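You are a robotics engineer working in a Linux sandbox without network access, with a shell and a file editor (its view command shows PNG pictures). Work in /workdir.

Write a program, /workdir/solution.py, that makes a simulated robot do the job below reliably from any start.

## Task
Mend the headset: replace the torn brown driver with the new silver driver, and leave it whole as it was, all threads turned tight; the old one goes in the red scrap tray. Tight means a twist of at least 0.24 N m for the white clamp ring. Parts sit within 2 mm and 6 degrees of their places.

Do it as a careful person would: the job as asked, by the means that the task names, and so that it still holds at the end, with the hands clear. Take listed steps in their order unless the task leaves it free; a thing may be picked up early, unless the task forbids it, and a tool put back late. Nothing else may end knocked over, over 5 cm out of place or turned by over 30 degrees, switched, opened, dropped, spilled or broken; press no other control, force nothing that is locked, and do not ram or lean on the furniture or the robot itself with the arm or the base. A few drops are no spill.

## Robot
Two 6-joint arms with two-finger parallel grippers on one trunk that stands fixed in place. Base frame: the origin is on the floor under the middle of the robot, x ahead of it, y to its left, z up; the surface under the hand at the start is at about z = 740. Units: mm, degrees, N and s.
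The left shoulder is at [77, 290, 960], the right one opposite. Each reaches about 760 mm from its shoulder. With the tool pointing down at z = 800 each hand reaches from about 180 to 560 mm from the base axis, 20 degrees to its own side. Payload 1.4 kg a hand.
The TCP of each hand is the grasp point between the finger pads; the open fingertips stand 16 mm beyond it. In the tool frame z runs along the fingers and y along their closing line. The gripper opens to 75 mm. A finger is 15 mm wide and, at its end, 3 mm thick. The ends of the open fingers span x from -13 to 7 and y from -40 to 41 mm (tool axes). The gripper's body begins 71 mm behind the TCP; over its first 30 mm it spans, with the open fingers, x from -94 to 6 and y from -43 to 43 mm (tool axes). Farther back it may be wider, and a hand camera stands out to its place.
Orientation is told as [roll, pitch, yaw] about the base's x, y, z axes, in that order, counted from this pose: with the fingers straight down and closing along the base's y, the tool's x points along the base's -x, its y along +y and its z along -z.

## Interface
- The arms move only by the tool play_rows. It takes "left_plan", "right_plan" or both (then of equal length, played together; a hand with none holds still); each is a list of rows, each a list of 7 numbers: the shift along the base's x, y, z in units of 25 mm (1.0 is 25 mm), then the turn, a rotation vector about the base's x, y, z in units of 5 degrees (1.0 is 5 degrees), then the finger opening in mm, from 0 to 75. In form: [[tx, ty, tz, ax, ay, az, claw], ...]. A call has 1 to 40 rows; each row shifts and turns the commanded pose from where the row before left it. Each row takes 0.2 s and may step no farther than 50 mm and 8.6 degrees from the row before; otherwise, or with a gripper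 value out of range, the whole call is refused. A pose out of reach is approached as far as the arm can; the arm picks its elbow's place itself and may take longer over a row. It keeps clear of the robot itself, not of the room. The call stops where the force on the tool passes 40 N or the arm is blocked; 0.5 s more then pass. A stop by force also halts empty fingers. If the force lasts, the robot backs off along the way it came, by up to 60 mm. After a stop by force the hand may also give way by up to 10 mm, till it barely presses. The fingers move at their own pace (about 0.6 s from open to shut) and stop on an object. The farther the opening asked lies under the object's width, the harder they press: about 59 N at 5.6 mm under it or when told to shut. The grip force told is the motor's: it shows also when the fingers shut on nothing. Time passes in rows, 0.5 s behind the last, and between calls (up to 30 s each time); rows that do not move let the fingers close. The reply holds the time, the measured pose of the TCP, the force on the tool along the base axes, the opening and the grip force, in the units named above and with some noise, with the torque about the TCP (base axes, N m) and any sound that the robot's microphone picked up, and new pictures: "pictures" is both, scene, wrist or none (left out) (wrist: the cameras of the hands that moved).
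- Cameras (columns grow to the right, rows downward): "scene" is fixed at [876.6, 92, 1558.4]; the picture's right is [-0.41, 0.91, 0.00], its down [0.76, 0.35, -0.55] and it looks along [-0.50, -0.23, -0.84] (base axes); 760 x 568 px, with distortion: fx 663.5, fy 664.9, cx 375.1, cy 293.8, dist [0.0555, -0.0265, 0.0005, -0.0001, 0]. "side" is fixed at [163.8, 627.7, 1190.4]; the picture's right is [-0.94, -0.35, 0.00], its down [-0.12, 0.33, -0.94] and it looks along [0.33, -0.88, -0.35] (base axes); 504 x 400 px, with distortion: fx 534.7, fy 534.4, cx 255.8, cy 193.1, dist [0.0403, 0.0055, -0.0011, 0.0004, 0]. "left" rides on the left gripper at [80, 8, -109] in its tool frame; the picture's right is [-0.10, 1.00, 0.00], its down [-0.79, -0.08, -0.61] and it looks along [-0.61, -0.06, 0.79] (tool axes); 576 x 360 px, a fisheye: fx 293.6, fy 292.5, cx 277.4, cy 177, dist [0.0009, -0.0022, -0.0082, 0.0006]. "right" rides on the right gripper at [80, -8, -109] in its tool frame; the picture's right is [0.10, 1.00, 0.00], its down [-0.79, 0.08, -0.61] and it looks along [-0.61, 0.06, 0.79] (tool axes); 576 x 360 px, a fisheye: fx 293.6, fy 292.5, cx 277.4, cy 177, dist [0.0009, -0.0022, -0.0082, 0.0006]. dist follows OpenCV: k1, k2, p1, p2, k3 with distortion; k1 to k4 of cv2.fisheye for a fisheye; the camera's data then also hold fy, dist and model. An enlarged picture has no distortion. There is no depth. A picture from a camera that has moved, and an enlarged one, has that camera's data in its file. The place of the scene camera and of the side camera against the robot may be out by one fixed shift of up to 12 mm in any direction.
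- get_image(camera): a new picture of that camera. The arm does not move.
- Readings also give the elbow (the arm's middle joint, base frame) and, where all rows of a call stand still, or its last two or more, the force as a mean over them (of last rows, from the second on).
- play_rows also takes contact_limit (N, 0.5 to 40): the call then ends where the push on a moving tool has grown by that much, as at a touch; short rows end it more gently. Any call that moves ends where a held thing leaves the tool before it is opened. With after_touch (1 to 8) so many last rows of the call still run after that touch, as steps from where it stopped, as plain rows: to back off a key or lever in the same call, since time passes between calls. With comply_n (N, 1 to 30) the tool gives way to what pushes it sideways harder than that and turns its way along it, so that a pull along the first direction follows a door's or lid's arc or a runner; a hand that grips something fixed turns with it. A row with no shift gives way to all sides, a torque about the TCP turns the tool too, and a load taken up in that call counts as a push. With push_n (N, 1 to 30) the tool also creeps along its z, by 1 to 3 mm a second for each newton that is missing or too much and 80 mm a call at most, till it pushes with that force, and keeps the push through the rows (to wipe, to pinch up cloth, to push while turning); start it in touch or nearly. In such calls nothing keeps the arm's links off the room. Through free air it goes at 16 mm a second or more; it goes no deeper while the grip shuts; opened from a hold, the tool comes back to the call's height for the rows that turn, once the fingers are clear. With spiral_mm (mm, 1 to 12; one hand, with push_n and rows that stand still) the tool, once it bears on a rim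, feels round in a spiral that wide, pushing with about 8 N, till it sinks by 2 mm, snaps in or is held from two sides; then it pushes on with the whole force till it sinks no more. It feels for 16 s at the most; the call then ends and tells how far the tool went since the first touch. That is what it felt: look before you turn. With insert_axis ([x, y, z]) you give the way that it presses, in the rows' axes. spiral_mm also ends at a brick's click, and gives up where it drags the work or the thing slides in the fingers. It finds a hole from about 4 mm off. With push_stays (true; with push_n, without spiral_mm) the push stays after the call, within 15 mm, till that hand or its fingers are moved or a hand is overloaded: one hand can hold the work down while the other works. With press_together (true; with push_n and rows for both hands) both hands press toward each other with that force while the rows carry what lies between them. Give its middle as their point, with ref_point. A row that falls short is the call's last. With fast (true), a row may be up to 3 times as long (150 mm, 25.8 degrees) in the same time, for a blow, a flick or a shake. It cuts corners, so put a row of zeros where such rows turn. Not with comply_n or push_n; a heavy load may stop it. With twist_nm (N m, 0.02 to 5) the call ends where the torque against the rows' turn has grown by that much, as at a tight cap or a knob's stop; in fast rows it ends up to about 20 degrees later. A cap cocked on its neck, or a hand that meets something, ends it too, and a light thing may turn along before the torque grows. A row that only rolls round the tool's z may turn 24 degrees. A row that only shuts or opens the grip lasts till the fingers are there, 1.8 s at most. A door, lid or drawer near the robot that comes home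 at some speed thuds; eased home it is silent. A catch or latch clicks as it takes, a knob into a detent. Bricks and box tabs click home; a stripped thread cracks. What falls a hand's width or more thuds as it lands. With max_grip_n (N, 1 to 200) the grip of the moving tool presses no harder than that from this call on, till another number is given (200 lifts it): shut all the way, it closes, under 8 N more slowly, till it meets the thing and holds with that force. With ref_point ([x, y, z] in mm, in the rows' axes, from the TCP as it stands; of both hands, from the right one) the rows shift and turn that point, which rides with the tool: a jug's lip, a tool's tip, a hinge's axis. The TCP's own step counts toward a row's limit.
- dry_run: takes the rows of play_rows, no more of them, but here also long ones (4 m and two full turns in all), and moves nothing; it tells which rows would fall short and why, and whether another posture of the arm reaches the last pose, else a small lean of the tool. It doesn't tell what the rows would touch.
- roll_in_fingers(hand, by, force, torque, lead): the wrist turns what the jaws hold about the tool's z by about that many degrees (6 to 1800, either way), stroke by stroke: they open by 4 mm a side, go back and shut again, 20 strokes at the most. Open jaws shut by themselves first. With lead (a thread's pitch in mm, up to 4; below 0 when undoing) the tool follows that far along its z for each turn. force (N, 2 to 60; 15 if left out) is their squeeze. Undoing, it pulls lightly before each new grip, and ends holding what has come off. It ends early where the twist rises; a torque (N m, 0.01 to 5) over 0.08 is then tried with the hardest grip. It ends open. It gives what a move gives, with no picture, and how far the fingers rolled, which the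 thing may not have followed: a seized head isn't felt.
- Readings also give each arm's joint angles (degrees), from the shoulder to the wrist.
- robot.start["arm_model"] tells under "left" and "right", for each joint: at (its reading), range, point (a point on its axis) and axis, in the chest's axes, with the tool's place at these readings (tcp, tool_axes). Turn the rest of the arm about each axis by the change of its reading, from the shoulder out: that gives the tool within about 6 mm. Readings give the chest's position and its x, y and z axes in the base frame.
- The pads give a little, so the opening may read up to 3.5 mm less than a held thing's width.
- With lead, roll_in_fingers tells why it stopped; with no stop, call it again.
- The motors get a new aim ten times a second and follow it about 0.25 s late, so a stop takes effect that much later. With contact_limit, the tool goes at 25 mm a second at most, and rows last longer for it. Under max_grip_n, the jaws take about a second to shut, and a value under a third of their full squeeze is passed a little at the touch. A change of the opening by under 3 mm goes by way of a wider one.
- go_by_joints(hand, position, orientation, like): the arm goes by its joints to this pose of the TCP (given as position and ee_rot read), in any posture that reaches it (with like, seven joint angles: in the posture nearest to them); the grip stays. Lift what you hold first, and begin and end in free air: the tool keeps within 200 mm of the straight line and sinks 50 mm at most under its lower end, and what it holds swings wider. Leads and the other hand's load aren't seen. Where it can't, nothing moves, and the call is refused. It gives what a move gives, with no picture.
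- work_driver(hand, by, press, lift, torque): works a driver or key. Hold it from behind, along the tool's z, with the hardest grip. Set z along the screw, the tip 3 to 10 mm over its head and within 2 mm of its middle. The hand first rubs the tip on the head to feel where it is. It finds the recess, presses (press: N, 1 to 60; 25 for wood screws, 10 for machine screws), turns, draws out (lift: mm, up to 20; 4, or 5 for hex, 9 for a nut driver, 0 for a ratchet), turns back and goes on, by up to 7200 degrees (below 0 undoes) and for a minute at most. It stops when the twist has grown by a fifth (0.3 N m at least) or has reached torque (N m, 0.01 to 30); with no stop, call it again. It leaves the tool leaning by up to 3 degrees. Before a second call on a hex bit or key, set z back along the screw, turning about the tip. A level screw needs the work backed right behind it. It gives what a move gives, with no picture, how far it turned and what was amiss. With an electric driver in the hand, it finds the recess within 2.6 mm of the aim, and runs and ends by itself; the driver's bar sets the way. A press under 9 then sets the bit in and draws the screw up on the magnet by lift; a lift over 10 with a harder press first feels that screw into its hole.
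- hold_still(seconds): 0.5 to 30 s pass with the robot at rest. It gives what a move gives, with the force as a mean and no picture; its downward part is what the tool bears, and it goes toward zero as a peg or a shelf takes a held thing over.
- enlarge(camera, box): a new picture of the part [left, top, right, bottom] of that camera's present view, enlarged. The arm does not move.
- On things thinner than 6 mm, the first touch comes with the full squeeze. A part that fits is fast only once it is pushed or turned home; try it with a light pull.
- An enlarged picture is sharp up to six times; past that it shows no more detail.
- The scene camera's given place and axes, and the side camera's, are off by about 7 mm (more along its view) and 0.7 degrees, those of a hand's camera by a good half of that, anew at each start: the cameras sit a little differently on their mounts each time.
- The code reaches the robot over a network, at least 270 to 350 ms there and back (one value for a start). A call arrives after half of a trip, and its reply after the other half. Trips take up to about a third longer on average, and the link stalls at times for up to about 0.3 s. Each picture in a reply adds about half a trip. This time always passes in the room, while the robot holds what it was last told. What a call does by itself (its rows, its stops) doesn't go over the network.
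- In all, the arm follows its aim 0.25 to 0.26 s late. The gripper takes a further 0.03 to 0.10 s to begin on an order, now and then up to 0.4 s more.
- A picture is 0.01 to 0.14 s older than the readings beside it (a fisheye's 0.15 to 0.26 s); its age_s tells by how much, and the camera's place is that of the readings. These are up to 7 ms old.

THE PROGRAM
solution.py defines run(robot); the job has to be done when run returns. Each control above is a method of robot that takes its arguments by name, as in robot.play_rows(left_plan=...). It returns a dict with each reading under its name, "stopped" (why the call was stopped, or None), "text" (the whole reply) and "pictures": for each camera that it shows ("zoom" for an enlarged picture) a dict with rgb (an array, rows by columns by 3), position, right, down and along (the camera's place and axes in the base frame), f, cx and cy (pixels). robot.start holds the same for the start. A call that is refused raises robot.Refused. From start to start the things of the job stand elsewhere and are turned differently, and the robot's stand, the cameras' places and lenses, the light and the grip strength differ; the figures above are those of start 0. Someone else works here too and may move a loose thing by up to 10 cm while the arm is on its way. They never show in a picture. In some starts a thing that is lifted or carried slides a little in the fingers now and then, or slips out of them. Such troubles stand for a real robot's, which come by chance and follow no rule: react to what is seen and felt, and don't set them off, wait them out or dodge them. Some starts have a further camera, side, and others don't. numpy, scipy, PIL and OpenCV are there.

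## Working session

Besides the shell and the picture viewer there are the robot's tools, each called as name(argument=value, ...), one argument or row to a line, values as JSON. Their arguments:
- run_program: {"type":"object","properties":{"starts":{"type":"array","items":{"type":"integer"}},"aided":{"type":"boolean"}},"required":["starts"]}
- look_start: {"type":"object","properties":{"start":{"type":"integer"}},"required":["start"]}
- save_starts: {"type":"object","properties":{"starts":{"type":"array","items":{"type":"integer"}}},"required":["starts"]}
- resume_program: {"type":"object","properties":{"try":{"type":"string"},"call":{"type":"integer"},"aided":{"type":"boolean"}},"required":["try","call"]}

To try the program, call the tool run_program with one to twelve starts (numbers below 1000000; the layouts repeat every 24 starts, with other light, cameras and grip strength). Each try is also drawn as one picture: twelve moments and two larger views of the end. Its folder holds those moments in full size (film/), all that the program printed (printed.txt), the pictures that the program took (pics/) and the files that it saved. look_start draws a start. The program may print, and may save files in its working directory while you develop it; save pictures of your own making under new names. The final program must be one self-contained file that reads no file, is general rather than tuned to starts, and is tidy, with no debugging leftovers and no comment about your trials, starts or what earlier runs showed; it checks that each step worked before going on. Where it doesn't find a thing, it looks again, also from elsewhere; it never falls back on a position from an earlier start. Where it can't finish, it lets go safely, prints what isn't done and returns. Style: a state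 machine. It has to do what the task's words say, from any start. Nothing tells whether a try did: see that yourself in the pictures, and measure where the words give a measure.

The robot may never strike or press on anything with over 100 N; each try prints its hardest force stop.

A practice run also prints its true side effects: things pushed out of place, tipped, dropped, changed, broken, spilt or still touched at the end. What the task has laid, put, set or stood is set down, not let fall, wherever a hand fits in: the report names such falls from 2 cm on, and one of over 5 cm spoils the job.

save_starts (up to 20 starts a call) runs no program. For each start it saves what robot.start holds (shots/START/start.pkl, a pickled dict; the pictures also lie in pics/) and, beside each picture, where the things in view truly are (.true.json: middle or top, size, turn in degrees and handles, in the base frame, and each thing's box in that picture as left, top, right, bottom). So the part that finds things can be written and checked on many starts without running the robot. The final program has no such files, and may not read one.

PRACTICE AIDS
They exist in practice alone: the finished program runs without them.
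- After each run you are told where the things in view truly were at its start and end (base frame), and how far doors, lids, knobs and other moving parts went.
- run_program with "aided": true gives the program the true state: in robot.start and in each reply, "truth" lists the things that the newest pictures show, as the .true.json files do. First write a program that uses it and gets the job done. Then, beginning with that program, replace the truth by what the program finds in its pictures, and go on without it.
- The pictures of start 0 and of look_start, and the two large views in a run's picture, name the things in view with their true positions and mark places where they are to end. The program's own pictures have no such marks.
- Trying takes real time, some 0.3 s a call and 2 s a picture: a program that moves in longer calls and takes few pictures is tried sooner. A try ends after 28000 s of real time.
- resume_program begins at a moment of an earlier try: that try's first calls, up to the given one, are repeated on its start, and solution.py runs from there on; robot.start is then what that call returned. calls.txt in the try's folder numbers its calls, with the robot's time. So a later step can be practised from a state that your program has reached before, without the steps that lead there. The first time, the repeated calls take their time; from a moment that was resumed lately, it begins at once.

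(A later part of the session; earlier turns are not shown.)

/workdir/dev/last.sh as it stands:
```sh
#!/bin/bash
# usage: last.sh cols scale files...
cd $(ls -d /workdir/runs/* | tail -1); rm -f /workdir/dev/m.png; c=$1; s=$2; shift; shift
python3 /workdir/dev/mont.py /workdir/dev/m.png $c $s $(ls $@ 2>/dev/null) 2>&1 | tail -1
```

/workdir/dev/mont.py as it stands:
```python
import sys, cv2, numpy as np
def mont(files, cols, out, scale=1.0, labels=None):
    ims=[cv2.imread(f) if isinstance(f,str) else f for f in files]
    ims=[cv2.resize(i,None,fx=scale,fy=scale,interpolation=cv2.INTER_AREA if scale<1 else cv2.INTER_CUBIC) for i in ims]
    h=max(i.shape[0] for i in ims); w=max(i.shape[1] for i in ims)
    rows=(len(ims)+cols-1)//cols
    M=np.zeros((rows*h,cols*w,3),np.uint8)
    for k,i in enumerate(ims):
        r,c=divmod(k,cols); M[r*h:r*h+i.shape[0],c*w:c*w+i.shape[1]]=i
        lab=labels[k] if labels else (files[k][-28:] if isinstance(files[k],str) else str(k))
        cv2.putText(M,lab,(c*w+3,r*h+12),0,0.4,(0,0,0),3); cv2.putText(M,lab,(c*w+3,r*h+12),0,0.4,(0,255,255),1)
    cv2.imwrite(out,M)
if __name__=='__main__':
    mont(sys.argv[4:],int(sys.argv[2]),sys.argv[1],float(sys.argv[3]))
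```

```bash
/workdir/dev/last.sh 4 0.8 a.png c.png d.png e.png g.png h.png i.png j.png; head -22 /workdir/runs/012*/printed.txt | cut -c1-150
```

```text
go t=425.9 tip=[ 52.6 230.6  23.3] yaw=-24.6 err=[ 2.5  0.6 -1.7] 0.5 F=[0.2 0.3 1.9] T=[0.03 0.03 0.05] w=52.3 ff=59.3 
look tip=[ 53.7 231.3  26.1] rpy=[  0.9 -12.6 -24.9] dp=[ 2.1 -0.5  2. ] n=212
go t=431.4 tip=[ 54.9 230.9   3.5] yaw=-24.9 err=[3.6 0.2 0. ] 0.5 F=[-0.4  0.5  1.5] T=[ 0.01  0.   -0.01] w=52.3 ff=59.6 stopped in row 14 (left han
   truth grille[63 33 37] -89/0 ring[ 57 229   9] -55/2 torn[63 32 31] -88/0
look tip=[44.6 42.1 92.1] rpy=[ -0.8 -12.4 -24.6] dp=[ 0.9 -2.2  0.4] n=287
swing tip=[67.8 26.6 50.7] rpy=[ -0.2 -12.9 -24.6] dp=[ 0.2 -3.8  0.5] n=242
swing tip=[60.5 31.9 38.5] rpy=[ -0.2 -11.9 -24.9] dp=[-0.  -4.   0.1] n=218
swing tip=[65.  33.7 45.2] rpy=[ -0.3 -12.2 -24.8] dp=[-0.1 -3.8 -0.1] n=231
swing tip=[63.1 34.7 43.4] rpy=[ -0.2 -11.8 -24.8] dp=[ 0.5 -3.4  0.2] n=229
swing tip=[62.2 33.3 46.7] rpy=[ -0.1 -11.5 -24.9] dp=[-0.1 -3.5 -0.3] n=234
swing tip=[65.7 30.7 50.4] rpy=[ -0.3 -12.3 -24.8] dp=[-0.  -3.7  0. ] n=242
servo [63.5 33.  46. ] e [-2.22  2.31 -4.38]
go t=461.0 tip=[66.7 30.1 44.6] yaw=-24.6 err=[ 4.5 -4.   7.9] 0.5 F=[ 0.6 -0.3  2.3] T=[-0.03  0.06  0.03] w=58.3 ff=0.1 
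look tip=[66.9 30.3 44.7] rpy=[ -0.3 -12.9 -24.7] dp=[ 0.2 -3.7  0.3] n=229
go t=465.1 tip=[67.3 31.3 43.9] yaw=-24.7 err=[ 4.9 -2.9  7. ] 0.5 F=[-0.1 -0.2 -0.3] T=[-0.03  0.03  0.  ] w=0.3 ff=45.5 
look tip=[67.  31.6 43.7] rpy=[ -0.1 -12.8 -24.7] dp=[-0.1 -3.5  0.1] n=249
   truth grille[63 33 37] -89/0 ring[ 57 229   8] -55/0 torn[63 32 31] -88/0
go t=470.5 tip=[62.2 34.6 71.1] yaw=-24.7 err=[  0.5   0.  -10.7] 0.5 F=[-0.8  0.7 -0.7] T=[-0.07 -0.02  0.04] w=0.3 ff=45.5 
look tip=[62.  34.2 70.2] rpy=[ -0.  -10.9 -24.6] dp=[-0.3 -3.9 -0.7] n=278
   truth grille[63 33 37] -89/0 ring[ 57 229   8] -55/0 torn[63 32 31] -88/0
look tip=[ 51.9 312.1  77.7] rpy=[  1.7 -12.1 -24.6] dp=[1.5 0.  1.9] n=265
go t=481.5 tip=[ 53.3 310.1  20.7] yaw=-24.7 err=[ 3.2 -0.   5.7] 0.5 F=[-1.1 -0.9  0.1] T=[0.01 0.05 0.04] w=0.3 ff=45.1 
```

View /workdir/dev/m.png

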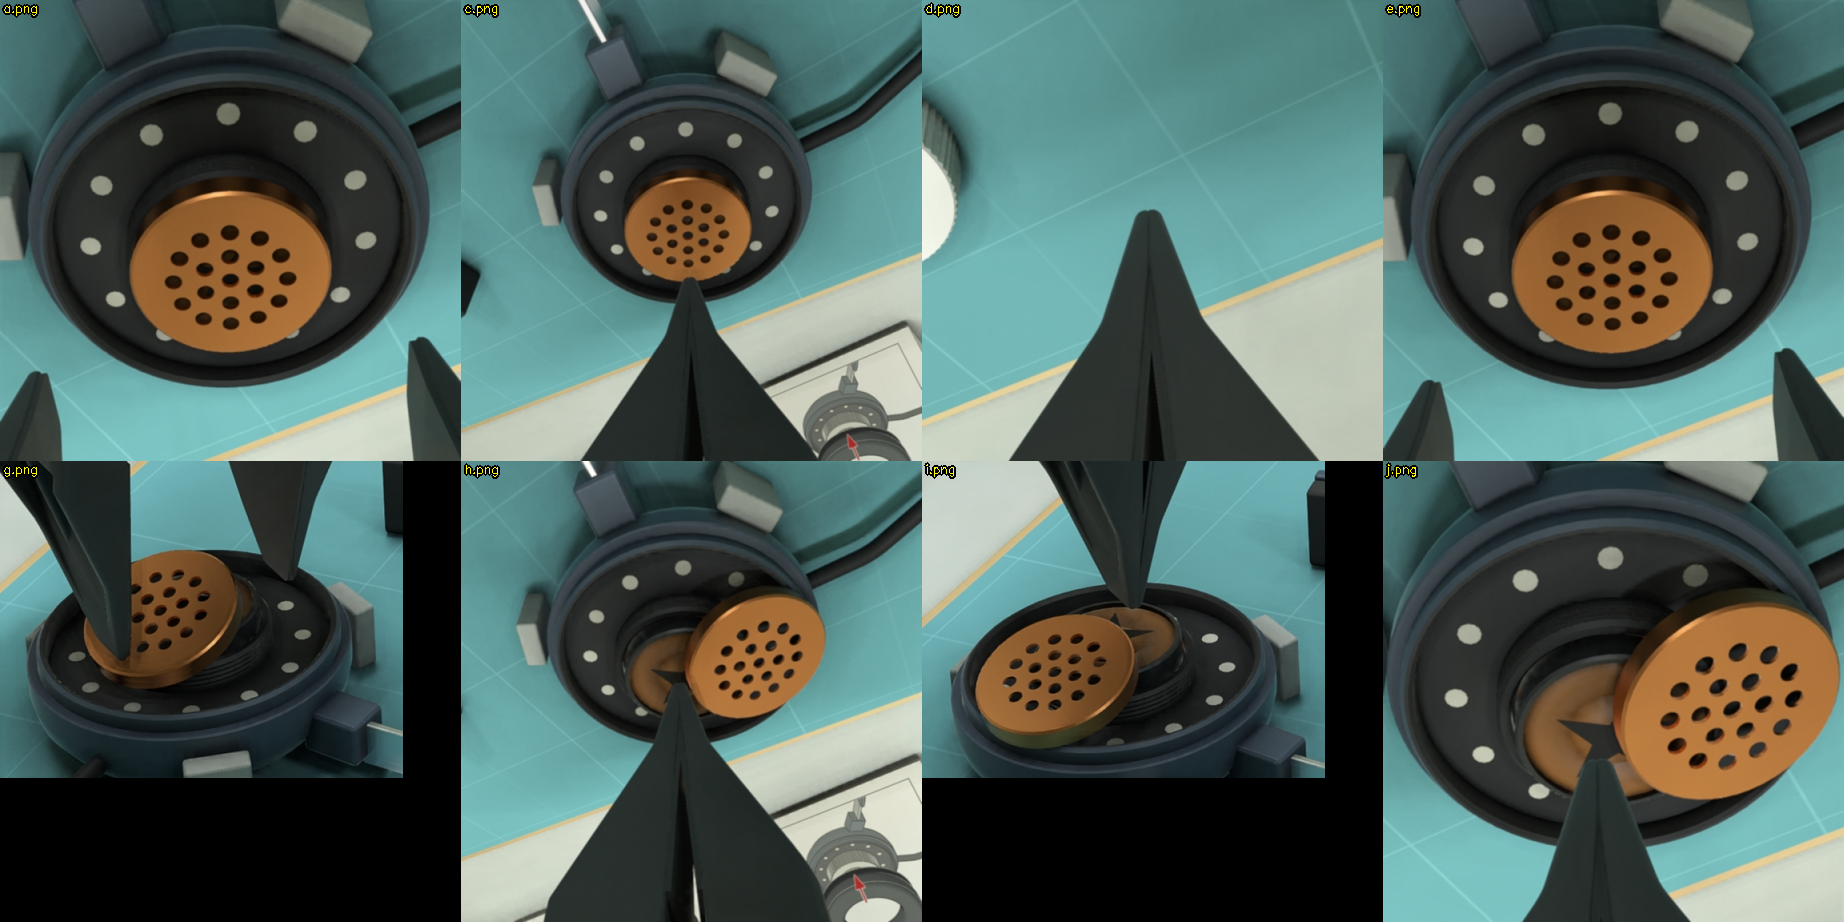

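```bash
cd /workdir; ls; ls dev runs; wc -l dev/*.py; cat dev/kin.py dev/lib0.py
```

```text
dev
pics
runs
shots
solution.py
start0
dev:
__pycache__
fing.py
kin.py
last.sh
lib0.py
lib1.py
m.png
m2.png
mont.py
pose0.py
t1.py
t2.py

runs:
003_start23
004_start0
005_start0
006_start0
007_start0
008_start0
009_start0
010_start0
011_start14
011_start3
011_start5
012_start0
   36 dev/fing.py
   31 dev/kin.py
   60 dev/lib0.py
  102 dev/lib1.py
   14 dev/mont.py
   86 dev/pose0.py
   23 dev/t1.py
   18 dev/t2.py
  370 total
import numpy as np
from scipy.spatial.transform import Rotation as Rot
R0=np.diag([-1.,1,-1])
def rv(v): return Rot.from_rotvec(v).as_matrix()
def rpy(a): return Rot.from_euler('xyz',a,degrees=True).as_matrix()@R0
def to_rpy(R): return Rot.from_matrix(R@R0).as_euler('xyz',degrees=True)
class Kin:
    def __init__(s,start,hand):
        m=start['arm_model'][hand]; s.idx=[0,1,3,4,5,6]
        s.at=np.array(m['at'])[s.idx]; s.rng=np.array(m['range'])[s.idx]
        c=np.array(start['chest position'])
        s.pt=np.array(m['point'])[s.idx]+c; s.ax=np.array(m['axis'])[s.idx]; s.ax/=np.linalg.norm(s.ax,axis=1)[:,None]
        s.tcp=np.array(m['tcp'])+c; s.R=Rot.from_matrix(np.array(m['tool_axes']).T).as_matrix()
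    def fk(s,q):
        R=np.eye(3); t=np.zeros(3); A=[];P=[]
        for i in range(6):
            A.append(R@s.ax[i]); P.append(R@s.pt[i]+t)
            Ri=rv(s.ax[i]*np.radians(q[i]-s.at[i])); t=R@(s.pt[i]-Ri@s.pt[i])+t; R=R@Ri
        p=R@s.tcp+t; A=np.array(A);P=np.array(P)
        J=np.vstack([np.cross(A,p-P).T,A.T])
        return p,R@s.R,J,P
    def ik(s,p,R,q0=None):
        q=s.at.copy() if q0 is None else np.array(q0,float)
        for k in range(100):
            pp,RR,J,_=s.fk(q)
            e=np.r_[p-pp,200*Rot.from_matrix(R@RR.T).as_rotvec()]
            if np.linalg.norm(e)<0.05: break
            J=J*np.r_[1,1,1,200,200,200][:,None]
            d=np.degrees(J.T@np.linalg.solve(J@J.T+100*np.eye(6),e)); d*=min(1,15/np.abs(d).max())
            q=np.clip(q+d,s.rng[:,0],s.rng[:,1])
        return q,np.linalg.norm(e)
import numpy as np, cv2, pickle, time
from kin import *
np.set_printoptions(precision=2,suppress=True,linewidth=200)
def tool(yaw,tilt): return rv([0,0,np.radians(yaw)])@rv([0,-np.radians(tilt),0])@R0
class Arm:
    def __init__(s,robot,hand,cmd=None):
        s.rb=robot; s.h=hand; s.take(robot.start); s.cp=s.p.copy(); s.cR=s.R.copy(); s.claw=min(s.w,75)
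    def take(s,r):
        s.r=r; h=s.h
        if h+'_position' in r:
            s.p=np.array(r[h+'_position']); s.R=rpy(r[h+'_ee_rot']); s.F=np.array(r[h+'_force']); s.T=np.array(r[h+'_wrist_torque']); s.w=r[h+'_gripper_width']; s.ff=r[h+'_finger_force']; s.q=np.array(r[h+'_joint angles'])
    def show(s,tag=''):
        print(f"{tag:10s} t={s.r.get('t')} {s.h} p={s.p} rpy={to_rpy(s.R)} err={s.p-s.cp} {np.degrees(Rot.from_matrix(s.R@s.cR.T).as_rotvec())} F={s.F} T={s.T} w={s.w} ff={s.ff} stop={s.r['stopped']}")
    def rows(s,rows,**k):
        r=s.rb.play_rows(**{s.h+'_plan':[[float(x) for x in a] for a in rows]},**k); s.take(r); return r
    def go(s,p=None,R=None,claw=None,step=25,ang=5,still=0,tag='go',**k):
        p=s.cp if p is None else np.array(p,float); R=s.cR if R is None else R
        if claw is not None: s.claw=claw
        d=p-s.cp; w=np.degrees(Rot.from_matrix(R@s.cR.T).as_rotvec())
        n=int(max(1,np.ceil(np.linalg.norm(d)/step),np.ceil(np.linalg.norm(w)/ang)))
        cl=float(np.clip(s.claw,0,75))
        r=s.rows([[*(d/n/25),*(w/n/5),cl]]*n+[[0,0,0,0,0,0,cl]]*still,**k)
        if r['stopped'] and np.linalg.norm(d)>1e-6:
            f=np.clip((s.p-s.cp)@d/(d@d),-1,1); p=s.cp+f*d; R=rv(np.radians(w)*max(f,0))@s.cR
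        s.cp=p.copy(); s.cR=R.copy()
        if tag or r['stopped']: s.show(tag)
        return r
    def by(s,d,**k): return s.go(s.cp+np.array(d,float),**k)
def truth(r): return {t['name']:t for t in r.get('truth',[])} if isinstance(r.get('truth'),list) else r.get('truth')
def proj(c,P):
    P=np.atleast_2d(P)-c['position']; x,y,z=P@c['right'],P@c['down'],P@c['along']
    if c.get('model')=='fisheye':
        r=np.hypot(x,y); th=np.arctan2(r,z); k=c['dist']; d=th*(1+k[0]*th**2+k[1]*th**4+k[2]*th**6+k[3]*th**8)/np.maximum(r,1e-9); u,v=x*d,y*d
    else:
        u,v=x/z,y/z
        if c.get('model')=='radial':
            k=c['dist']; r2=u*u+v*v; g=1+k[0]*r2+k[1]*r2**2+k[4]*r2**3
            u,v=u*g+2*k[2]*u*v+k[3]*(r2+2*u*u),v*g+k[2]*(r2+2*v*v)+2*k[3]*u*v
    return np.c_[c['cx']+c['f']*u,c['cy']+c.get('fy',c['f'])*v]
def zoom(robot,cam,c,P,half,name=None):
    u=proj(c,P)[0]; H,W=c['rgb'].shape[:2]; hx=half*W/H if cam in('scene','side') else half
    u=np.clip(u,[hx,half],[W-hx,H-half])
    r=robot.enlarge(camera=cam,box=[int(u[0]-hx),int(u[1]-half),int(u[0]+hx),int(u[1]+half)])
    z=r['pictures']['zoom']
    if name: cv2.imwrite(name+'.png',z['rgb'][:,:,::-1])
    return z
import json,glob,os
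def load(png):
    c=json.load(open(png[:-4]+'.json'))
    for k in ('position','right','down','along'): c[k]=np.array(c[k])
    c['rgb']=cv2.imread(png)[:,:,::-1].copy(); return c
def rectify(c,z,x0,x1,y0,y1,s=2.0,O=np.zeros(3),Rw=np.eye(3)):
    X,Y=np.meshgrid(np.arange(x1,x0,-1/s),np.arange(y1,y0,-1/s),indexing='ij')
    u=proj(c,np.c_[X.ravel(),Y.ravel(),np.full(X.size,z)]@Rw.T+O).reshape(*X.shape,2).astype(np.float32)
    return cv2.remap(c['rgb'],u[...,0],u[...,1],cv2.INTER_CUBIC)
def truths(n):
    t={}
    for f in glob.glob(f'/workdir/shots/{n}/pics/*.true.json'):
        for x in json.load(open(f))['things']: t[x['name']]=x
    return t
```

```bash
cd /workdir; cat dev/pose0.py dev/fing.py dev/lib1.py; cat solution.py; cat dev/last.sh dev/mont.py
```

```text
from lib0 import *
from scipy import ndimage as ndi
from scipy.optimize import least_squares
MAT=np.array([156.,396.])
def rays(c,u):
    x=(u[:,0]-c['cx'])/c['f']; y=(u[:,1]-c['cy'])/c.get('fy',c['f'])
    if c.get('model')=='fisheye':
        d=np.hypot(x,y); th=d.copy(); k=c['dist']
        for _ in range(8): th=d/(1+k[0]*th**2+k[1]*th**4+k[2]*th**6+k[3]*th**8)
        s=np.sin(th)/np.maximum(d,1e-9); v=np.c_[x*s,y*s,np.cos(th)]
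    else:
        if c.get('model')=='radial':
            p=cv2.undistortPoints(np.c_[x,y][:,None].astype(float),np.eye(3),np.array(c['dist'],float))[:,0]; x,y=p.T
        v=np.c_[x,y,np.ones(len(x))]; v/=np.linalg.norm(v,axis=1)[:,None]
    return v
def camR(c): return Rot.from_matrix(np.c_[c['right'],c['down'],c['along']]).as_matrix()
def withpose(c,R,t):
    d=dict(c); d.update(right=R[:,0],down=R[:,1],along=R[:,2],position=t); return d
def tealness(c,s=0.8):
    im=cv2.GaussianBlur(c['rgb'].astype(np.float32),(0,0),s)+4
    return np.log(im[...,1]*im[...,2])/2-np.log(im[...,0]), im[...,1]
def samp(im,u): return ndi.map_coordinates(im,[u[...,1],u[...,0]],order=1,mode='nearest')
def coarse(c,R,t):
    v,g=tealness(c); lv=np.median(v[(v>0.22)&(g>60)]); gl=np.median(g[(v>0.22)&(g>60)])
    m=((v>lv-0.25)&(g>0.45*gl)).astype(np.uint8); m=cv2.morphologyEx(m,cv2.MORPH_OPEN,np.ones((3,3)))
    cs,_=cv2.findContours(m,cv2.RETR_EXTERNAL,cv2.CHAIN_APPROX_NONE)
    u=np.vstack([k[:,0] for k in cs if len(k)>60]).astype(float)[::2]
    sm=cv2.GaussianBlur(m.astype(np.float32),(0,0),2); n=-np.c_[samp(cv2.Sobel(sm,-1,1,0),u),samp(cv2.Sobel(sm,-1,0,1),u)]; n/=np.linalg.norm(n,axis=1)[:,None]+1e-9
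    H,W=m.shape; ok=(u[:,0]>4)&(u[:,1]>4)&(u[:,0]<W-5)&(u[:,1]<H-5)
    ok&=(samp(g,u+2*n)>0.7*gl)&(samp(v,u+2.5*n)<lv-0.35)&(samp(g,u+9*n)>0.6*gl)&(samp(v,u+9*n)<lv-0.3)&(samp(v,u+16*n)<lv-0.3)
    u=u[ok]+0.5*n[ok]; V=rays(c,u); x=np.zeros(6)
    def f(x,sc):
        Rr=rv(x[:3])@R; tt=t+x[3:]; D=V@Rr.T; s=-tt[2]/np.minimum(D[:,2],-0.05); P=tt+D*s[:,None]
        r=np.max(np.abs(P[:,:2])-MAT,axis=1)*(-D[:,2])/s*300
        return np.r_[np.sign(r)*np.sqrt(np.log1p((r/sc)**2)),x[:3]/np.radians(3),x[3:]/12]
    for sc in (20,8,3,1.5): x=least_squares(f,x,args=(sc,),x_scale=[.01]*3+[3]*3,max_nfev=20).x
    return rv(x[:3])@R,t+x[3:]
def gridpts():
    P=[];D=[]
    for x in range(-100,101,50):
        y=np.arange(-385,386,6.); P.append(np.c_[np.full(len(y),x),y,0*y]); D.append(np.tile([0,1.,0],(len(y),1)))
    for y in range(-350,351,50):
        x=np.arange(-147,148,6.); P.append(np.c_[x,np.full(len(x),y),0*x]); D.append(np.tile([1.,0,0],(len(x),1)))
    return np.vstack(P),np.vstack(D)
GP,GD=gridpts()
def fine(cs,R,t,dbg=None,wins=(5,3,2)):
    pre=[]
    for c in cs:
        v,g=tealness(c,0.7); lv=np.median(v[(v>0.22)&(g>60)])
        m=cv2.erode(((np.abs(v-lv)<0.15)&(g>40)).astype(np.uint8),np.ones((5,5))).astype(np.float32); m[:2]=0;m[-2:]=0;m[:,:2]=0;m[:,-2:]=0
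        pre.append((np.log(cv2.GaussianBlur(c['rgb'].astype(np.float32)@np.float32([.45,.4,.15]),(0,0),0.7)+4),m))
    for win in wins:
        obs=[]
        for c,(g,m) in zip(cs,pre):
            k=c['f']/293; cc=withpose(c,R,t); vis=(GP-t)@R[:,2]>30; P=GP[vis];D=GD[vis]
            u=proj(cc,P); d=proj(cc,P+D)-u; n=np.c_[-d[:,1],d[:,0]]/np.linalg.norm(d,axis=1)[:,None]
            wd=np.maximum(2.5,0.9*np.linalg.norm(d,axis=1))
            ok=(samp(m,u)>.9)&(samp(m,u+n*win*k)>.9)&(samp(m,u-n*win*k)>.9); P,u,d,n,wd=P[ok],u[ok],d[ok],n[ok],wd[ok]
            o=np.arange(-win*k,win*k+.01,0.25*k)
            def prof(off): return np.mean([samp(g,(u+a*d+off*wd[:,None]*n)[:,None]+o[None,:,None]*n[:,None]) for a in np.arange(-6,6.1,1.)],0)
            p0=prof(0); a,b=prof(-1),prof(1); r=p0-(a+b)/2
            j=r.argmax(1); i=np.arange(len(j)); ok=(j>0)&(j<len(o)-1)&((p0-np.maximum(a,b))[i,j]>0.006)
            obs.append((c,P[ok],(u+o[j][:,None]*n)[ok],n[ok],k**.5))
        def f(x):
            Rr=rv(x[:3])@R; r=np.concatenate([((proj(withpose(c,Rr,t+x[3:]),P)-u)*n).sum(1)/k for c,P,u,n,k in obs])/0.35
            return np.r_[np.sign(r)*np.sqrt(np.log1p(r**2)),x[:3]/np.radians(3),x[3:]/12]
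        sol=least_squares(f,np.zeros(6),x_scale=[.01]*3+[3]*3,max_nfev=30); x=sol.x; R=rv(x[:3])@R; t=t+x[3:]
    C=np.sqrt(np.diag(np.linalg.inv(sol.jac.T@sol.jac)))
    if dbg is not None:
        for c,P,u,n,k in obs:
            im=c['rgb'][:,:,::-1].copy()
            for q in proj(withpose(c,R,t),GP[(GP-t)@R[:,2]>30]): cv2.circle(im,(int(round(np.clip(q[0],-9,2000))),int(round(np.clip(q[1],-9,2000)))),0,(0,0,255))
            for q in u: cv2.circle(im,(int(round(q[0])),int(round(q[1]))),0,(255,0,0))
            dbg.append(im)
    return R,t,(len(sol.fun),int((np.abs(sol.fun)<1).sum()),np.degrees(C[:3]).round(2),C[3:].round(2))
def board(n):
    b=truths(n)['teal work board']; return rv([0,0,np.radians(b['yaw']+90)]),np.array([*b['centre'][:2],752.])
def truecam(cs,Rb,O,dbg=None):
    c=cs[0]; R=Rb.T@camR(c); t=Rb.T@(c['position']-O)
    R,t=coarse(c,R,t); R,t,q=fine(cs,R,t,dbg)
    return Rb@R,Rb@t+O,q
def toolerr(c,R,t,hand):
    R1=camR(c); off=np.array([80,8 if hand=='left' else -8,-109.]); s=1 if hand=='left' else -1
    Rc=Rot.from_matrix(np.c_[[-.1*s,.995,0],[-.79,-.08*s,-.61],[-.61,-.06*s,.79]]).as_matrix()
    p0=c['position']-R1@Rc.T@off; p1=t-R@Rc.T@off
    return np.degrees(Rot.from_matrix(R@R1.T).as_rotvec()),p1-p0,p0
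from pose0 import *
CAMR={'left':Rot.from_matrix([[-0.0974,-0.787,-0.6092],[0.9953,-0.077,-0.0596],[0,-0.6122,0.7907]]).as_matrix(),
      'right':Rot.from_matrix([[0.0974,-0.787,-0.6092],[0.9953,0.077,0.0596],[0,-0.6122,0.7907]]).as_matrix()}
CAMT={'left':np.array([80,8,-109.3]),'right':np.array([80,-8,-109.3])}
def edgepts(c,Rc,tc,V,w,win,step=1.0):
    """V: list of (a,b,sign) segments for +y finger; returns observations"""
    g=cv2.GaussianBlur(c['rgb'].astype(np.float32)@np.float32([.3,.5,.2]),(0,0),0.6); cc=withpose(c,Rc,tc); obs=[]
    H,W=g.shape
    for s in (-1,1):
        for i,(a,b) in enumerate(V):
            n_=int(np.linalg.norm(b-a)/step); f=np.linspace(.1,.9,max(n_,3))
            P=(a+f[:,None]*(b-a)+[0,w/2,0])*[1,s,1]; u=proj(cc,P); d=proj(cc,P+(b-a)*[1,s,1]*.01)-u
            n=np.c_[-d[:,1],d[:,0]]/np.linalg.norm(d,axis=1)[:,None]*s
            o=np.arange(-win,win+.01,.25); U=u[:,None]+o[None,:,None]*n[:,None]
            gr=samp(g,U+.75*n[:,None])-samp(g,U-.75*n[:,None]); j=gr.argmax(1); k=np.arange(len(j))
            ue=u+o[j][:,None]*n
            ok=(j>0)&(j<len(o)-1)&(samp(g,ue+3*n)>1.8*samp(g,ue-3*n))&(u>4).all(1)&(u<[W-5,H-5]).all(1)
            obs.append((s,i,f[ok],ue[ok],n[ok]))
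    return obs
def segs(p):
    tip,far,kink,otip,farup,kinkup=[np.array(a) for a in p]
    return [(kinkup,kink),(kink,otip),(tip,far),(far,farup)]
def fitcam(cs,hand,V,x=None,wins=(12,6,3,2),ret=False):
    x=np.zeros(6) if x is None else x
    for win in wins:
        obs=[(c,w,edgepts(c,rv(x[:3])@CAMR[hand],CAMT[hand]+x[3:],V,w,win*c['f']/293)) for c,w in cs]
        def f(x,V=V):
            r=[]
            for c,w,ob in obs:
                cc=withpose(c,rv(x[:3])@CAMR[hand],CAMT[hand]+x[3:])
                for s,i,fr,u,n in ob:
                    if len(fr): a,b=V[i]; r.append(((proj(cc,(a+fr[:,None]*(b-a)+[0,w/2,0])*[1,s,1])-u)*n).sum(1)/(c['f']/293)**.5)
            r=np.concatenate(r)/(0.15*win)
            return np.r_[np.sign(r)*np.sqrt(np.log1p(r**2)),x[:3]/0.003,x[3:]/5]
        sol=least_squares(f,x,x_scale=[.01]*3+[1]*3); x=sol.x
    return (x,f,obs) if ret else (x,(len(sol.fun),int((np.abs(sol.fun)<1).sum())))
from fing import *
import fing
FP=np.array([[7.39,0,10.68],[-3.74,0,10.46],[7.64,7.5,-16.94],[7.44,2.83,10.0],[-28.13,0,-18.37],[7.99,16.02,-38.02]])+[-0.4,0,4.0]
TIP=np.array([1.5,0,14.5])
CUP=np.array([62.,30,0])
def rvd(R): return np.degrees(Rot.from_matrix(R).as_rotvec())
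class Hand(Arm):
    """dev hand: p,R read (base); bp,bR true in board frame; the controlled point is the middle of the finger ends"""
    def __init__(s,robot,hand,Rb,O,state=None):
        super().__init__(robot,hand); s.Rb=Rb; s.O=O; s.log=[]
        s.Rm=CAMR[hand]; s.tm=CAMT[hand].copy(); s.dR=np.eye(3); s.dp=np.zeros(3); s.first=True
        if state: s.__dict__.update(state)
    def state(s): return {k:getattr(s,k) for k in ('Rm','tm','dR','dp','first','cp','cR','claw','gR','gp','log')}
    def save(s,name): pickle.dump(s.state(),open(name+'_'+s.h+'.pkl','wb')); print('SAVED',name,'t',s.r.get('t'),'call',getattr(s.rb,'n',None))
    @property
    def bR(s): return s.Rb.T@s.dR@s.R
    @property
    def tip(s): return s.Rb.T@(s.p+s.R@TIP+s.dp-s.O)
    def campose(s): return s.bR@s.Rm, s.tip+s.bR@(s.tm-TIP)
    def calib(s):
        r=s.rb.get_image(camera=s.h); c=r['pictures'][s.h]; w=s.w
        x,q=fitcam([(c,w)],s.h,segs(FP),wins=(20,12,6,3,2)); cs=[]
        for sg in (-1,1):
            cc=withpose(c,rv(x[:3])@CAMR[s.h],CAMT[s.h]+x[3:])
            cs.append((zoom(s.rb,s.h,cc,np.array([2,sg*(w/2+3),-3.]),55),w))
        x,q=fitcam(cs,s.h,segs(FP),x,wins=(2,1,1)); s.Rm=rv(x[:3])@CAMR[s.h]; s.tm=CAMT[s.h]+x[3:]
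        print('calib',s.h,np.degrees(x[:3]),x[3:],q)
    def look(s,tag='look',c=None):
        if c is None:
            r=s.rows([[0,0,0,0,0,0,s.claw]],pictures='wrist'); c=r['pictures'][s.h]
        old=s.tip; R,t=s.campose()
        if s.first: R,t=coarse(c,R,t); s.first=False
        else: R,t,q=fine([c],R,t,wins=(12,8))
        R,t,q=fine([c],R,t)
        bR=R@s.Rm.T; tip=t-bR@(s.tm-TIP)
        s.dR=s.Rb@bR@s.R.T; s.dp=s.Rb@tip+s.O-(s.p+s.R@TIP); s.c=withpose(c,R,t)
        print(f"{tag} tip={tip.round(1)} rpy={to_rpy(bR).round(1)} dp={s.dp.round(1)} n={q[1]}")
        s.log.append((s.q,s.p,s.R,tip,bR,s.F)); return s.c
    def zoom(s,P,half,name=None):
        R,t=s.campose(); z=zoom(s.rb,s.h,withpose(s.c,R,t),np.array(P,float),half,name); z=withpose(z,R,t)
        if name: pickle.dump(z,open(name+'.pkl','wb'))
        return z
    def want(s,tip,bR):
        R=s.dR.T@s.Rb@bR; return s.Rb@tip+s.O-s.dp-R@TIP,R
    def to(s,tip,bR=None,**k):
        if bR is not None: s.gR=bR
        s.gp=np.array(tip,float); k.setdefault('still',2); return s.go(*s.want(s.gp,s.gR),**k)
    def shake(s,amp=1.0,**k):
        K=Kin(pickle.load(open('/workdir/shots/0/start.pkl','rb')),s.h); q=s.q[K.idx]; J=K.fk(q)[2]
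        v=J@np.radians(np.array([0.45,0.6,-0.7,1.0,1.0,1.0])*amp); rows=[]; last=0
        for a in (1,-.85,.7,-.55,.4,-.25,0):
            d=v*(a-last); last=a; rows+=[[*(d[:3]/25),*(np.degrees(d[3:])/5),s.claw],[0,0,0,0,0,0,s.claw]]
        s.rows(rows,**k); s.cp=s.p.copy(); s.cR=s.R.copy(); s.show('shake')
    def fix(s,tip=None,bR=None,tol=0.5,n=6):
        if tip is not None: s.gp=np.array(tip,float)
        if bR is not None: s.gR=bR
        for i in range(n):
            p,R=s.want(s.gp,s.gR); e=s.gp-s.tip
            if np.linalg.norm(e)<tol: break
            s.go(s.cp+s.Rb@e,R,still=1,tag='')
        print('fixed',i,'e',s.gp-s.tip)
    def show(s,tag=''):
        print(f"{tag} t={s.r.get('t')} tip={s.tip.round(1)} yaw={to_rpy(s.bR)[2]:.1f} err={(s.p-s.cp).round(1)} {rvd(s.R@s.cR.T)[2]:.1f} F={s.F} T={s.T} w={s.w} ff={s.ff}", s.r['stopped'] or '', *[(k,v) for k,v in s.r.items() if not k.startswith(('left','right','chest','stopped','text','truth','pictures')) and k!='t'])
    def tr(s,names=('pad','ring','grille','torn','headset')):
        r=s.rb.get_image(camera='scene')
        print('   truth',*[f"{n}{(s.Rb.T@(np.array(t['centre'])-s.O)).round(0).astype(int)} {t['yaw']:.0f}/{t['tilt']}" for t in r['truth'] for n in names if n in t['name'] and 'leaflet' not in t['name']])

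class Count:
    def __init__(s,robot,n=0): s._r=robot; s.n=n; s.start=robot.start
    def __getattr__(s,k):
        f=getattr(s._r,k)
        def g(**a): s.n+=1; return f(**a)
        return g
def resume(robot,n,path,start=0,hand='left'):
    rb=Count(robot,n); Rb,O=board(start)
    if hand+'_position' not in rb.start: rb.start=rb.play_rows(**{hand+'_plan':[[0,0,0,0,0,0,pickle.load(open(path,'rb'))['claw']]]})
    return rb,Hand(rb,hand,Rb,O,pickle.load(open(path,'rb'))),pickle.load(open(f'/workdir/shots/{start}/start.pkl','rb'))['pictures']
def turn(L,deg,dz=0,step=6,still=1,tag='turn',**k):
    """turn about the vertical through the finger ends"""
    n=int(np.ceil(abs(deg)/step)); piv=L.cp+L.cR@TIP; ax=L.dR.T@[0,0,1.]; rows=[]; p=L.cp; R=L.cR; path=[]
    for i in range(n):
        R2=rv(ax*np.radians(deg/n))@R; piv=piv+[0,0,dz/n]; p2=piv-R2@TIP
        rows.append([*((p2-p)/25),*(ax*deg/n/5),L.claw]); p,R=p2,R2; path.append((p,R))
    r=L.rows(rows+[[0,0,0,0,0,0,L.claw]]*still,**k)
    if r['stopped']: p,R=min(path,key=lambda a:np.linalg.norm(rvd(a[1]@L.R.T)))
    L.cp,L.cR=p,R
    if tag or r['stopped']: L.show(tag)
    return r

K0=Kin(pickle.load(open('/workdir/shots/0/start.pkl','rb')),'left')
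def swing(L,e,up=12,**k):
    """back off, then come in the same way each time, shifted by e (board frame)"""
    J=K0.fk(L.q[K0.idx])[2]; dq=np.linalg.solve(J,np.r_[0,0,up,0,0,0]); dq[0]=np.radians(0.8); dq[4]=np.radians(-1.0); dq[5]=np.radians(1.0)
    v=J@dq; e=L.Rb@np.array(e,float); row=lambda d,w:[*(d/25),*(np.degrees(w)/5),L.claw]
    L.rows([row(v[:3]+e,v[3:]),row(0*e,0*e),row(-v[:3]/2,-v[3:]/2),row(-v[:3]/2,-v[3:]/2),row(0*e,0*e),row(0*e,0*e)],pictures='wrist',**k); L.cp=L.cp+e
    L.look(c=L.r['pictures'][L.h],tag='swing')
def servo(L,g,tol=0.4,n=5):
    g=np.array(g,float); swing(L,g-L.tip)
    for i in range(n):
        if np.linalg.norm((g-L.tip)*[1,1,.6])<tol: break
        swing(L,g-L.tip)
    print('servo',g,'e',g-L.tip)
import sys; sys.path.insert(0,'/workdir/dev')
from lib1 import *
def run(robot):
    rb,L,S=resume(robot,221,'/workdir/runs/010_start0/un_left.pkl')
    C=np.array([63.5,33,0.]); N=('ring','grille','torn')
    L.by([0,0,30],tag=''); L.to([50,230,80],tool(-25,12),tag=''); L.to([50,230,25]); L.look()
    L.by([0,0,-30],contact_limit=3,step=2); L.tr(N)
    L.go(claw=66,still=2,tag=''); L.by([0,0,70],tag=''); L.to(C+[-20,10,90],claw=58,tag=''); L.look(); L.zoom(C+[0,0,30],70,'a')
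    L.to(C+[0,0,50],tag=''); servo(L,C+[0,0,46]); L.zoom(C+[0,0,35],90,'b'); L.by([0,0,-10.3],step=5,still=2); L.look()
    L.go(claw=0,still=4); L.look(); L.tr(N); L.by([0,0,45],step=5,still=2); L.look(); L.tr(N); L.zoom(C+[0,0,50],120,'c')
    L.to([50,310,80],tool(-25,12),tag=''); L.look(); L.zoom(L.tip,70,'d'); L.to([50,310,15]); L.look()
    L.by([0,0,-30],contact_limit=3,step=2); L.look(); L.tr(N)
    L.go(claw=58,still=2,tag=''); L.by([0,0,70],tag=''); L.to(C+[-20,10,90],claw=54,tag=''); L.look(); L.zoom(C+[0,0,30],70,'e')
    L.to(C+[0,0,50],tag=''); servo(L,C+[0,0,46]); L.zoom(C+[0,0,35],90,'f'); zoom(rb,'side',S['side'],L.O+CUP+[0,0,35],34,'g'); L.by([0,0,-10.3],step=5,still=2); L.look()
    L.go(claw=0,still=4); L.look(); L.tr(N); L.by([0,0,35],step=5,still=2); L.look(); L.tr(N); L.zoom(C+[0,0,50],120,'h'); zoom(rb,'side',S['side'],L.O+CUP+[0,0,45],34,'i')
    L.to(C+[-40,20,100],tag=''); L.look(); L.zoom(C+[0,0,30],60,'j'); L.save('drv')
#!/bin/bash
# usage: last.sh cols scale files...
cd $(ls -d /workdir/runs/* | tail -1); rm -f /workdir/dev/m.png; c=$1; s=$2; shift; shift
python3 /workdir/dev/mont.py /workdir/dev/m.png $c $s $(ls $@ 2>/dev/null) 2>&1 | tail -1
import sys, cv2, numpy as np
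def mont(files, cols, out, scale=1.0, labels=None):
    ims=[cv2.imread(f) if isinstance(f,str) else f for f in files]
    ims=[cv2.resize(i,None,fx=scale,fy=scale,interpolation=cv2.INTER_AREA if scale<1 else cv2.INTER_CUBIC) for i in ims]
    h=max(i.shape[0] for i in ims); w=max(i.shape[1] for i in ims)
    rows=(len(ims)+cols-1)//cols
    M=np.zeros((rows*h,cols*w,3),np.uint8)
    for k,i in enumerate(ims):
        r,c=divmod(k,cols); M[r*h:r*h+i.shape[0],c*w:c*w+i.shape[1]]=i
        lab=labels[k] if labels else (files[k][-28:] if isinstance(files[k],str) else str(k))
        cv2.putText(M,lab,(c*w+3,r*h+12),0,0.4,(0,0,0),3); cv2.putText(M,lab,(c*w+3,r*h+12),0,0.4,(0,255,255),1)
    cv2.imwrite(out,M)
if __name__=='__main__':
    mont(sys.argv[4:],int(sys.argv[2]),sys.argv[1],float(sys.argv[3]))
```

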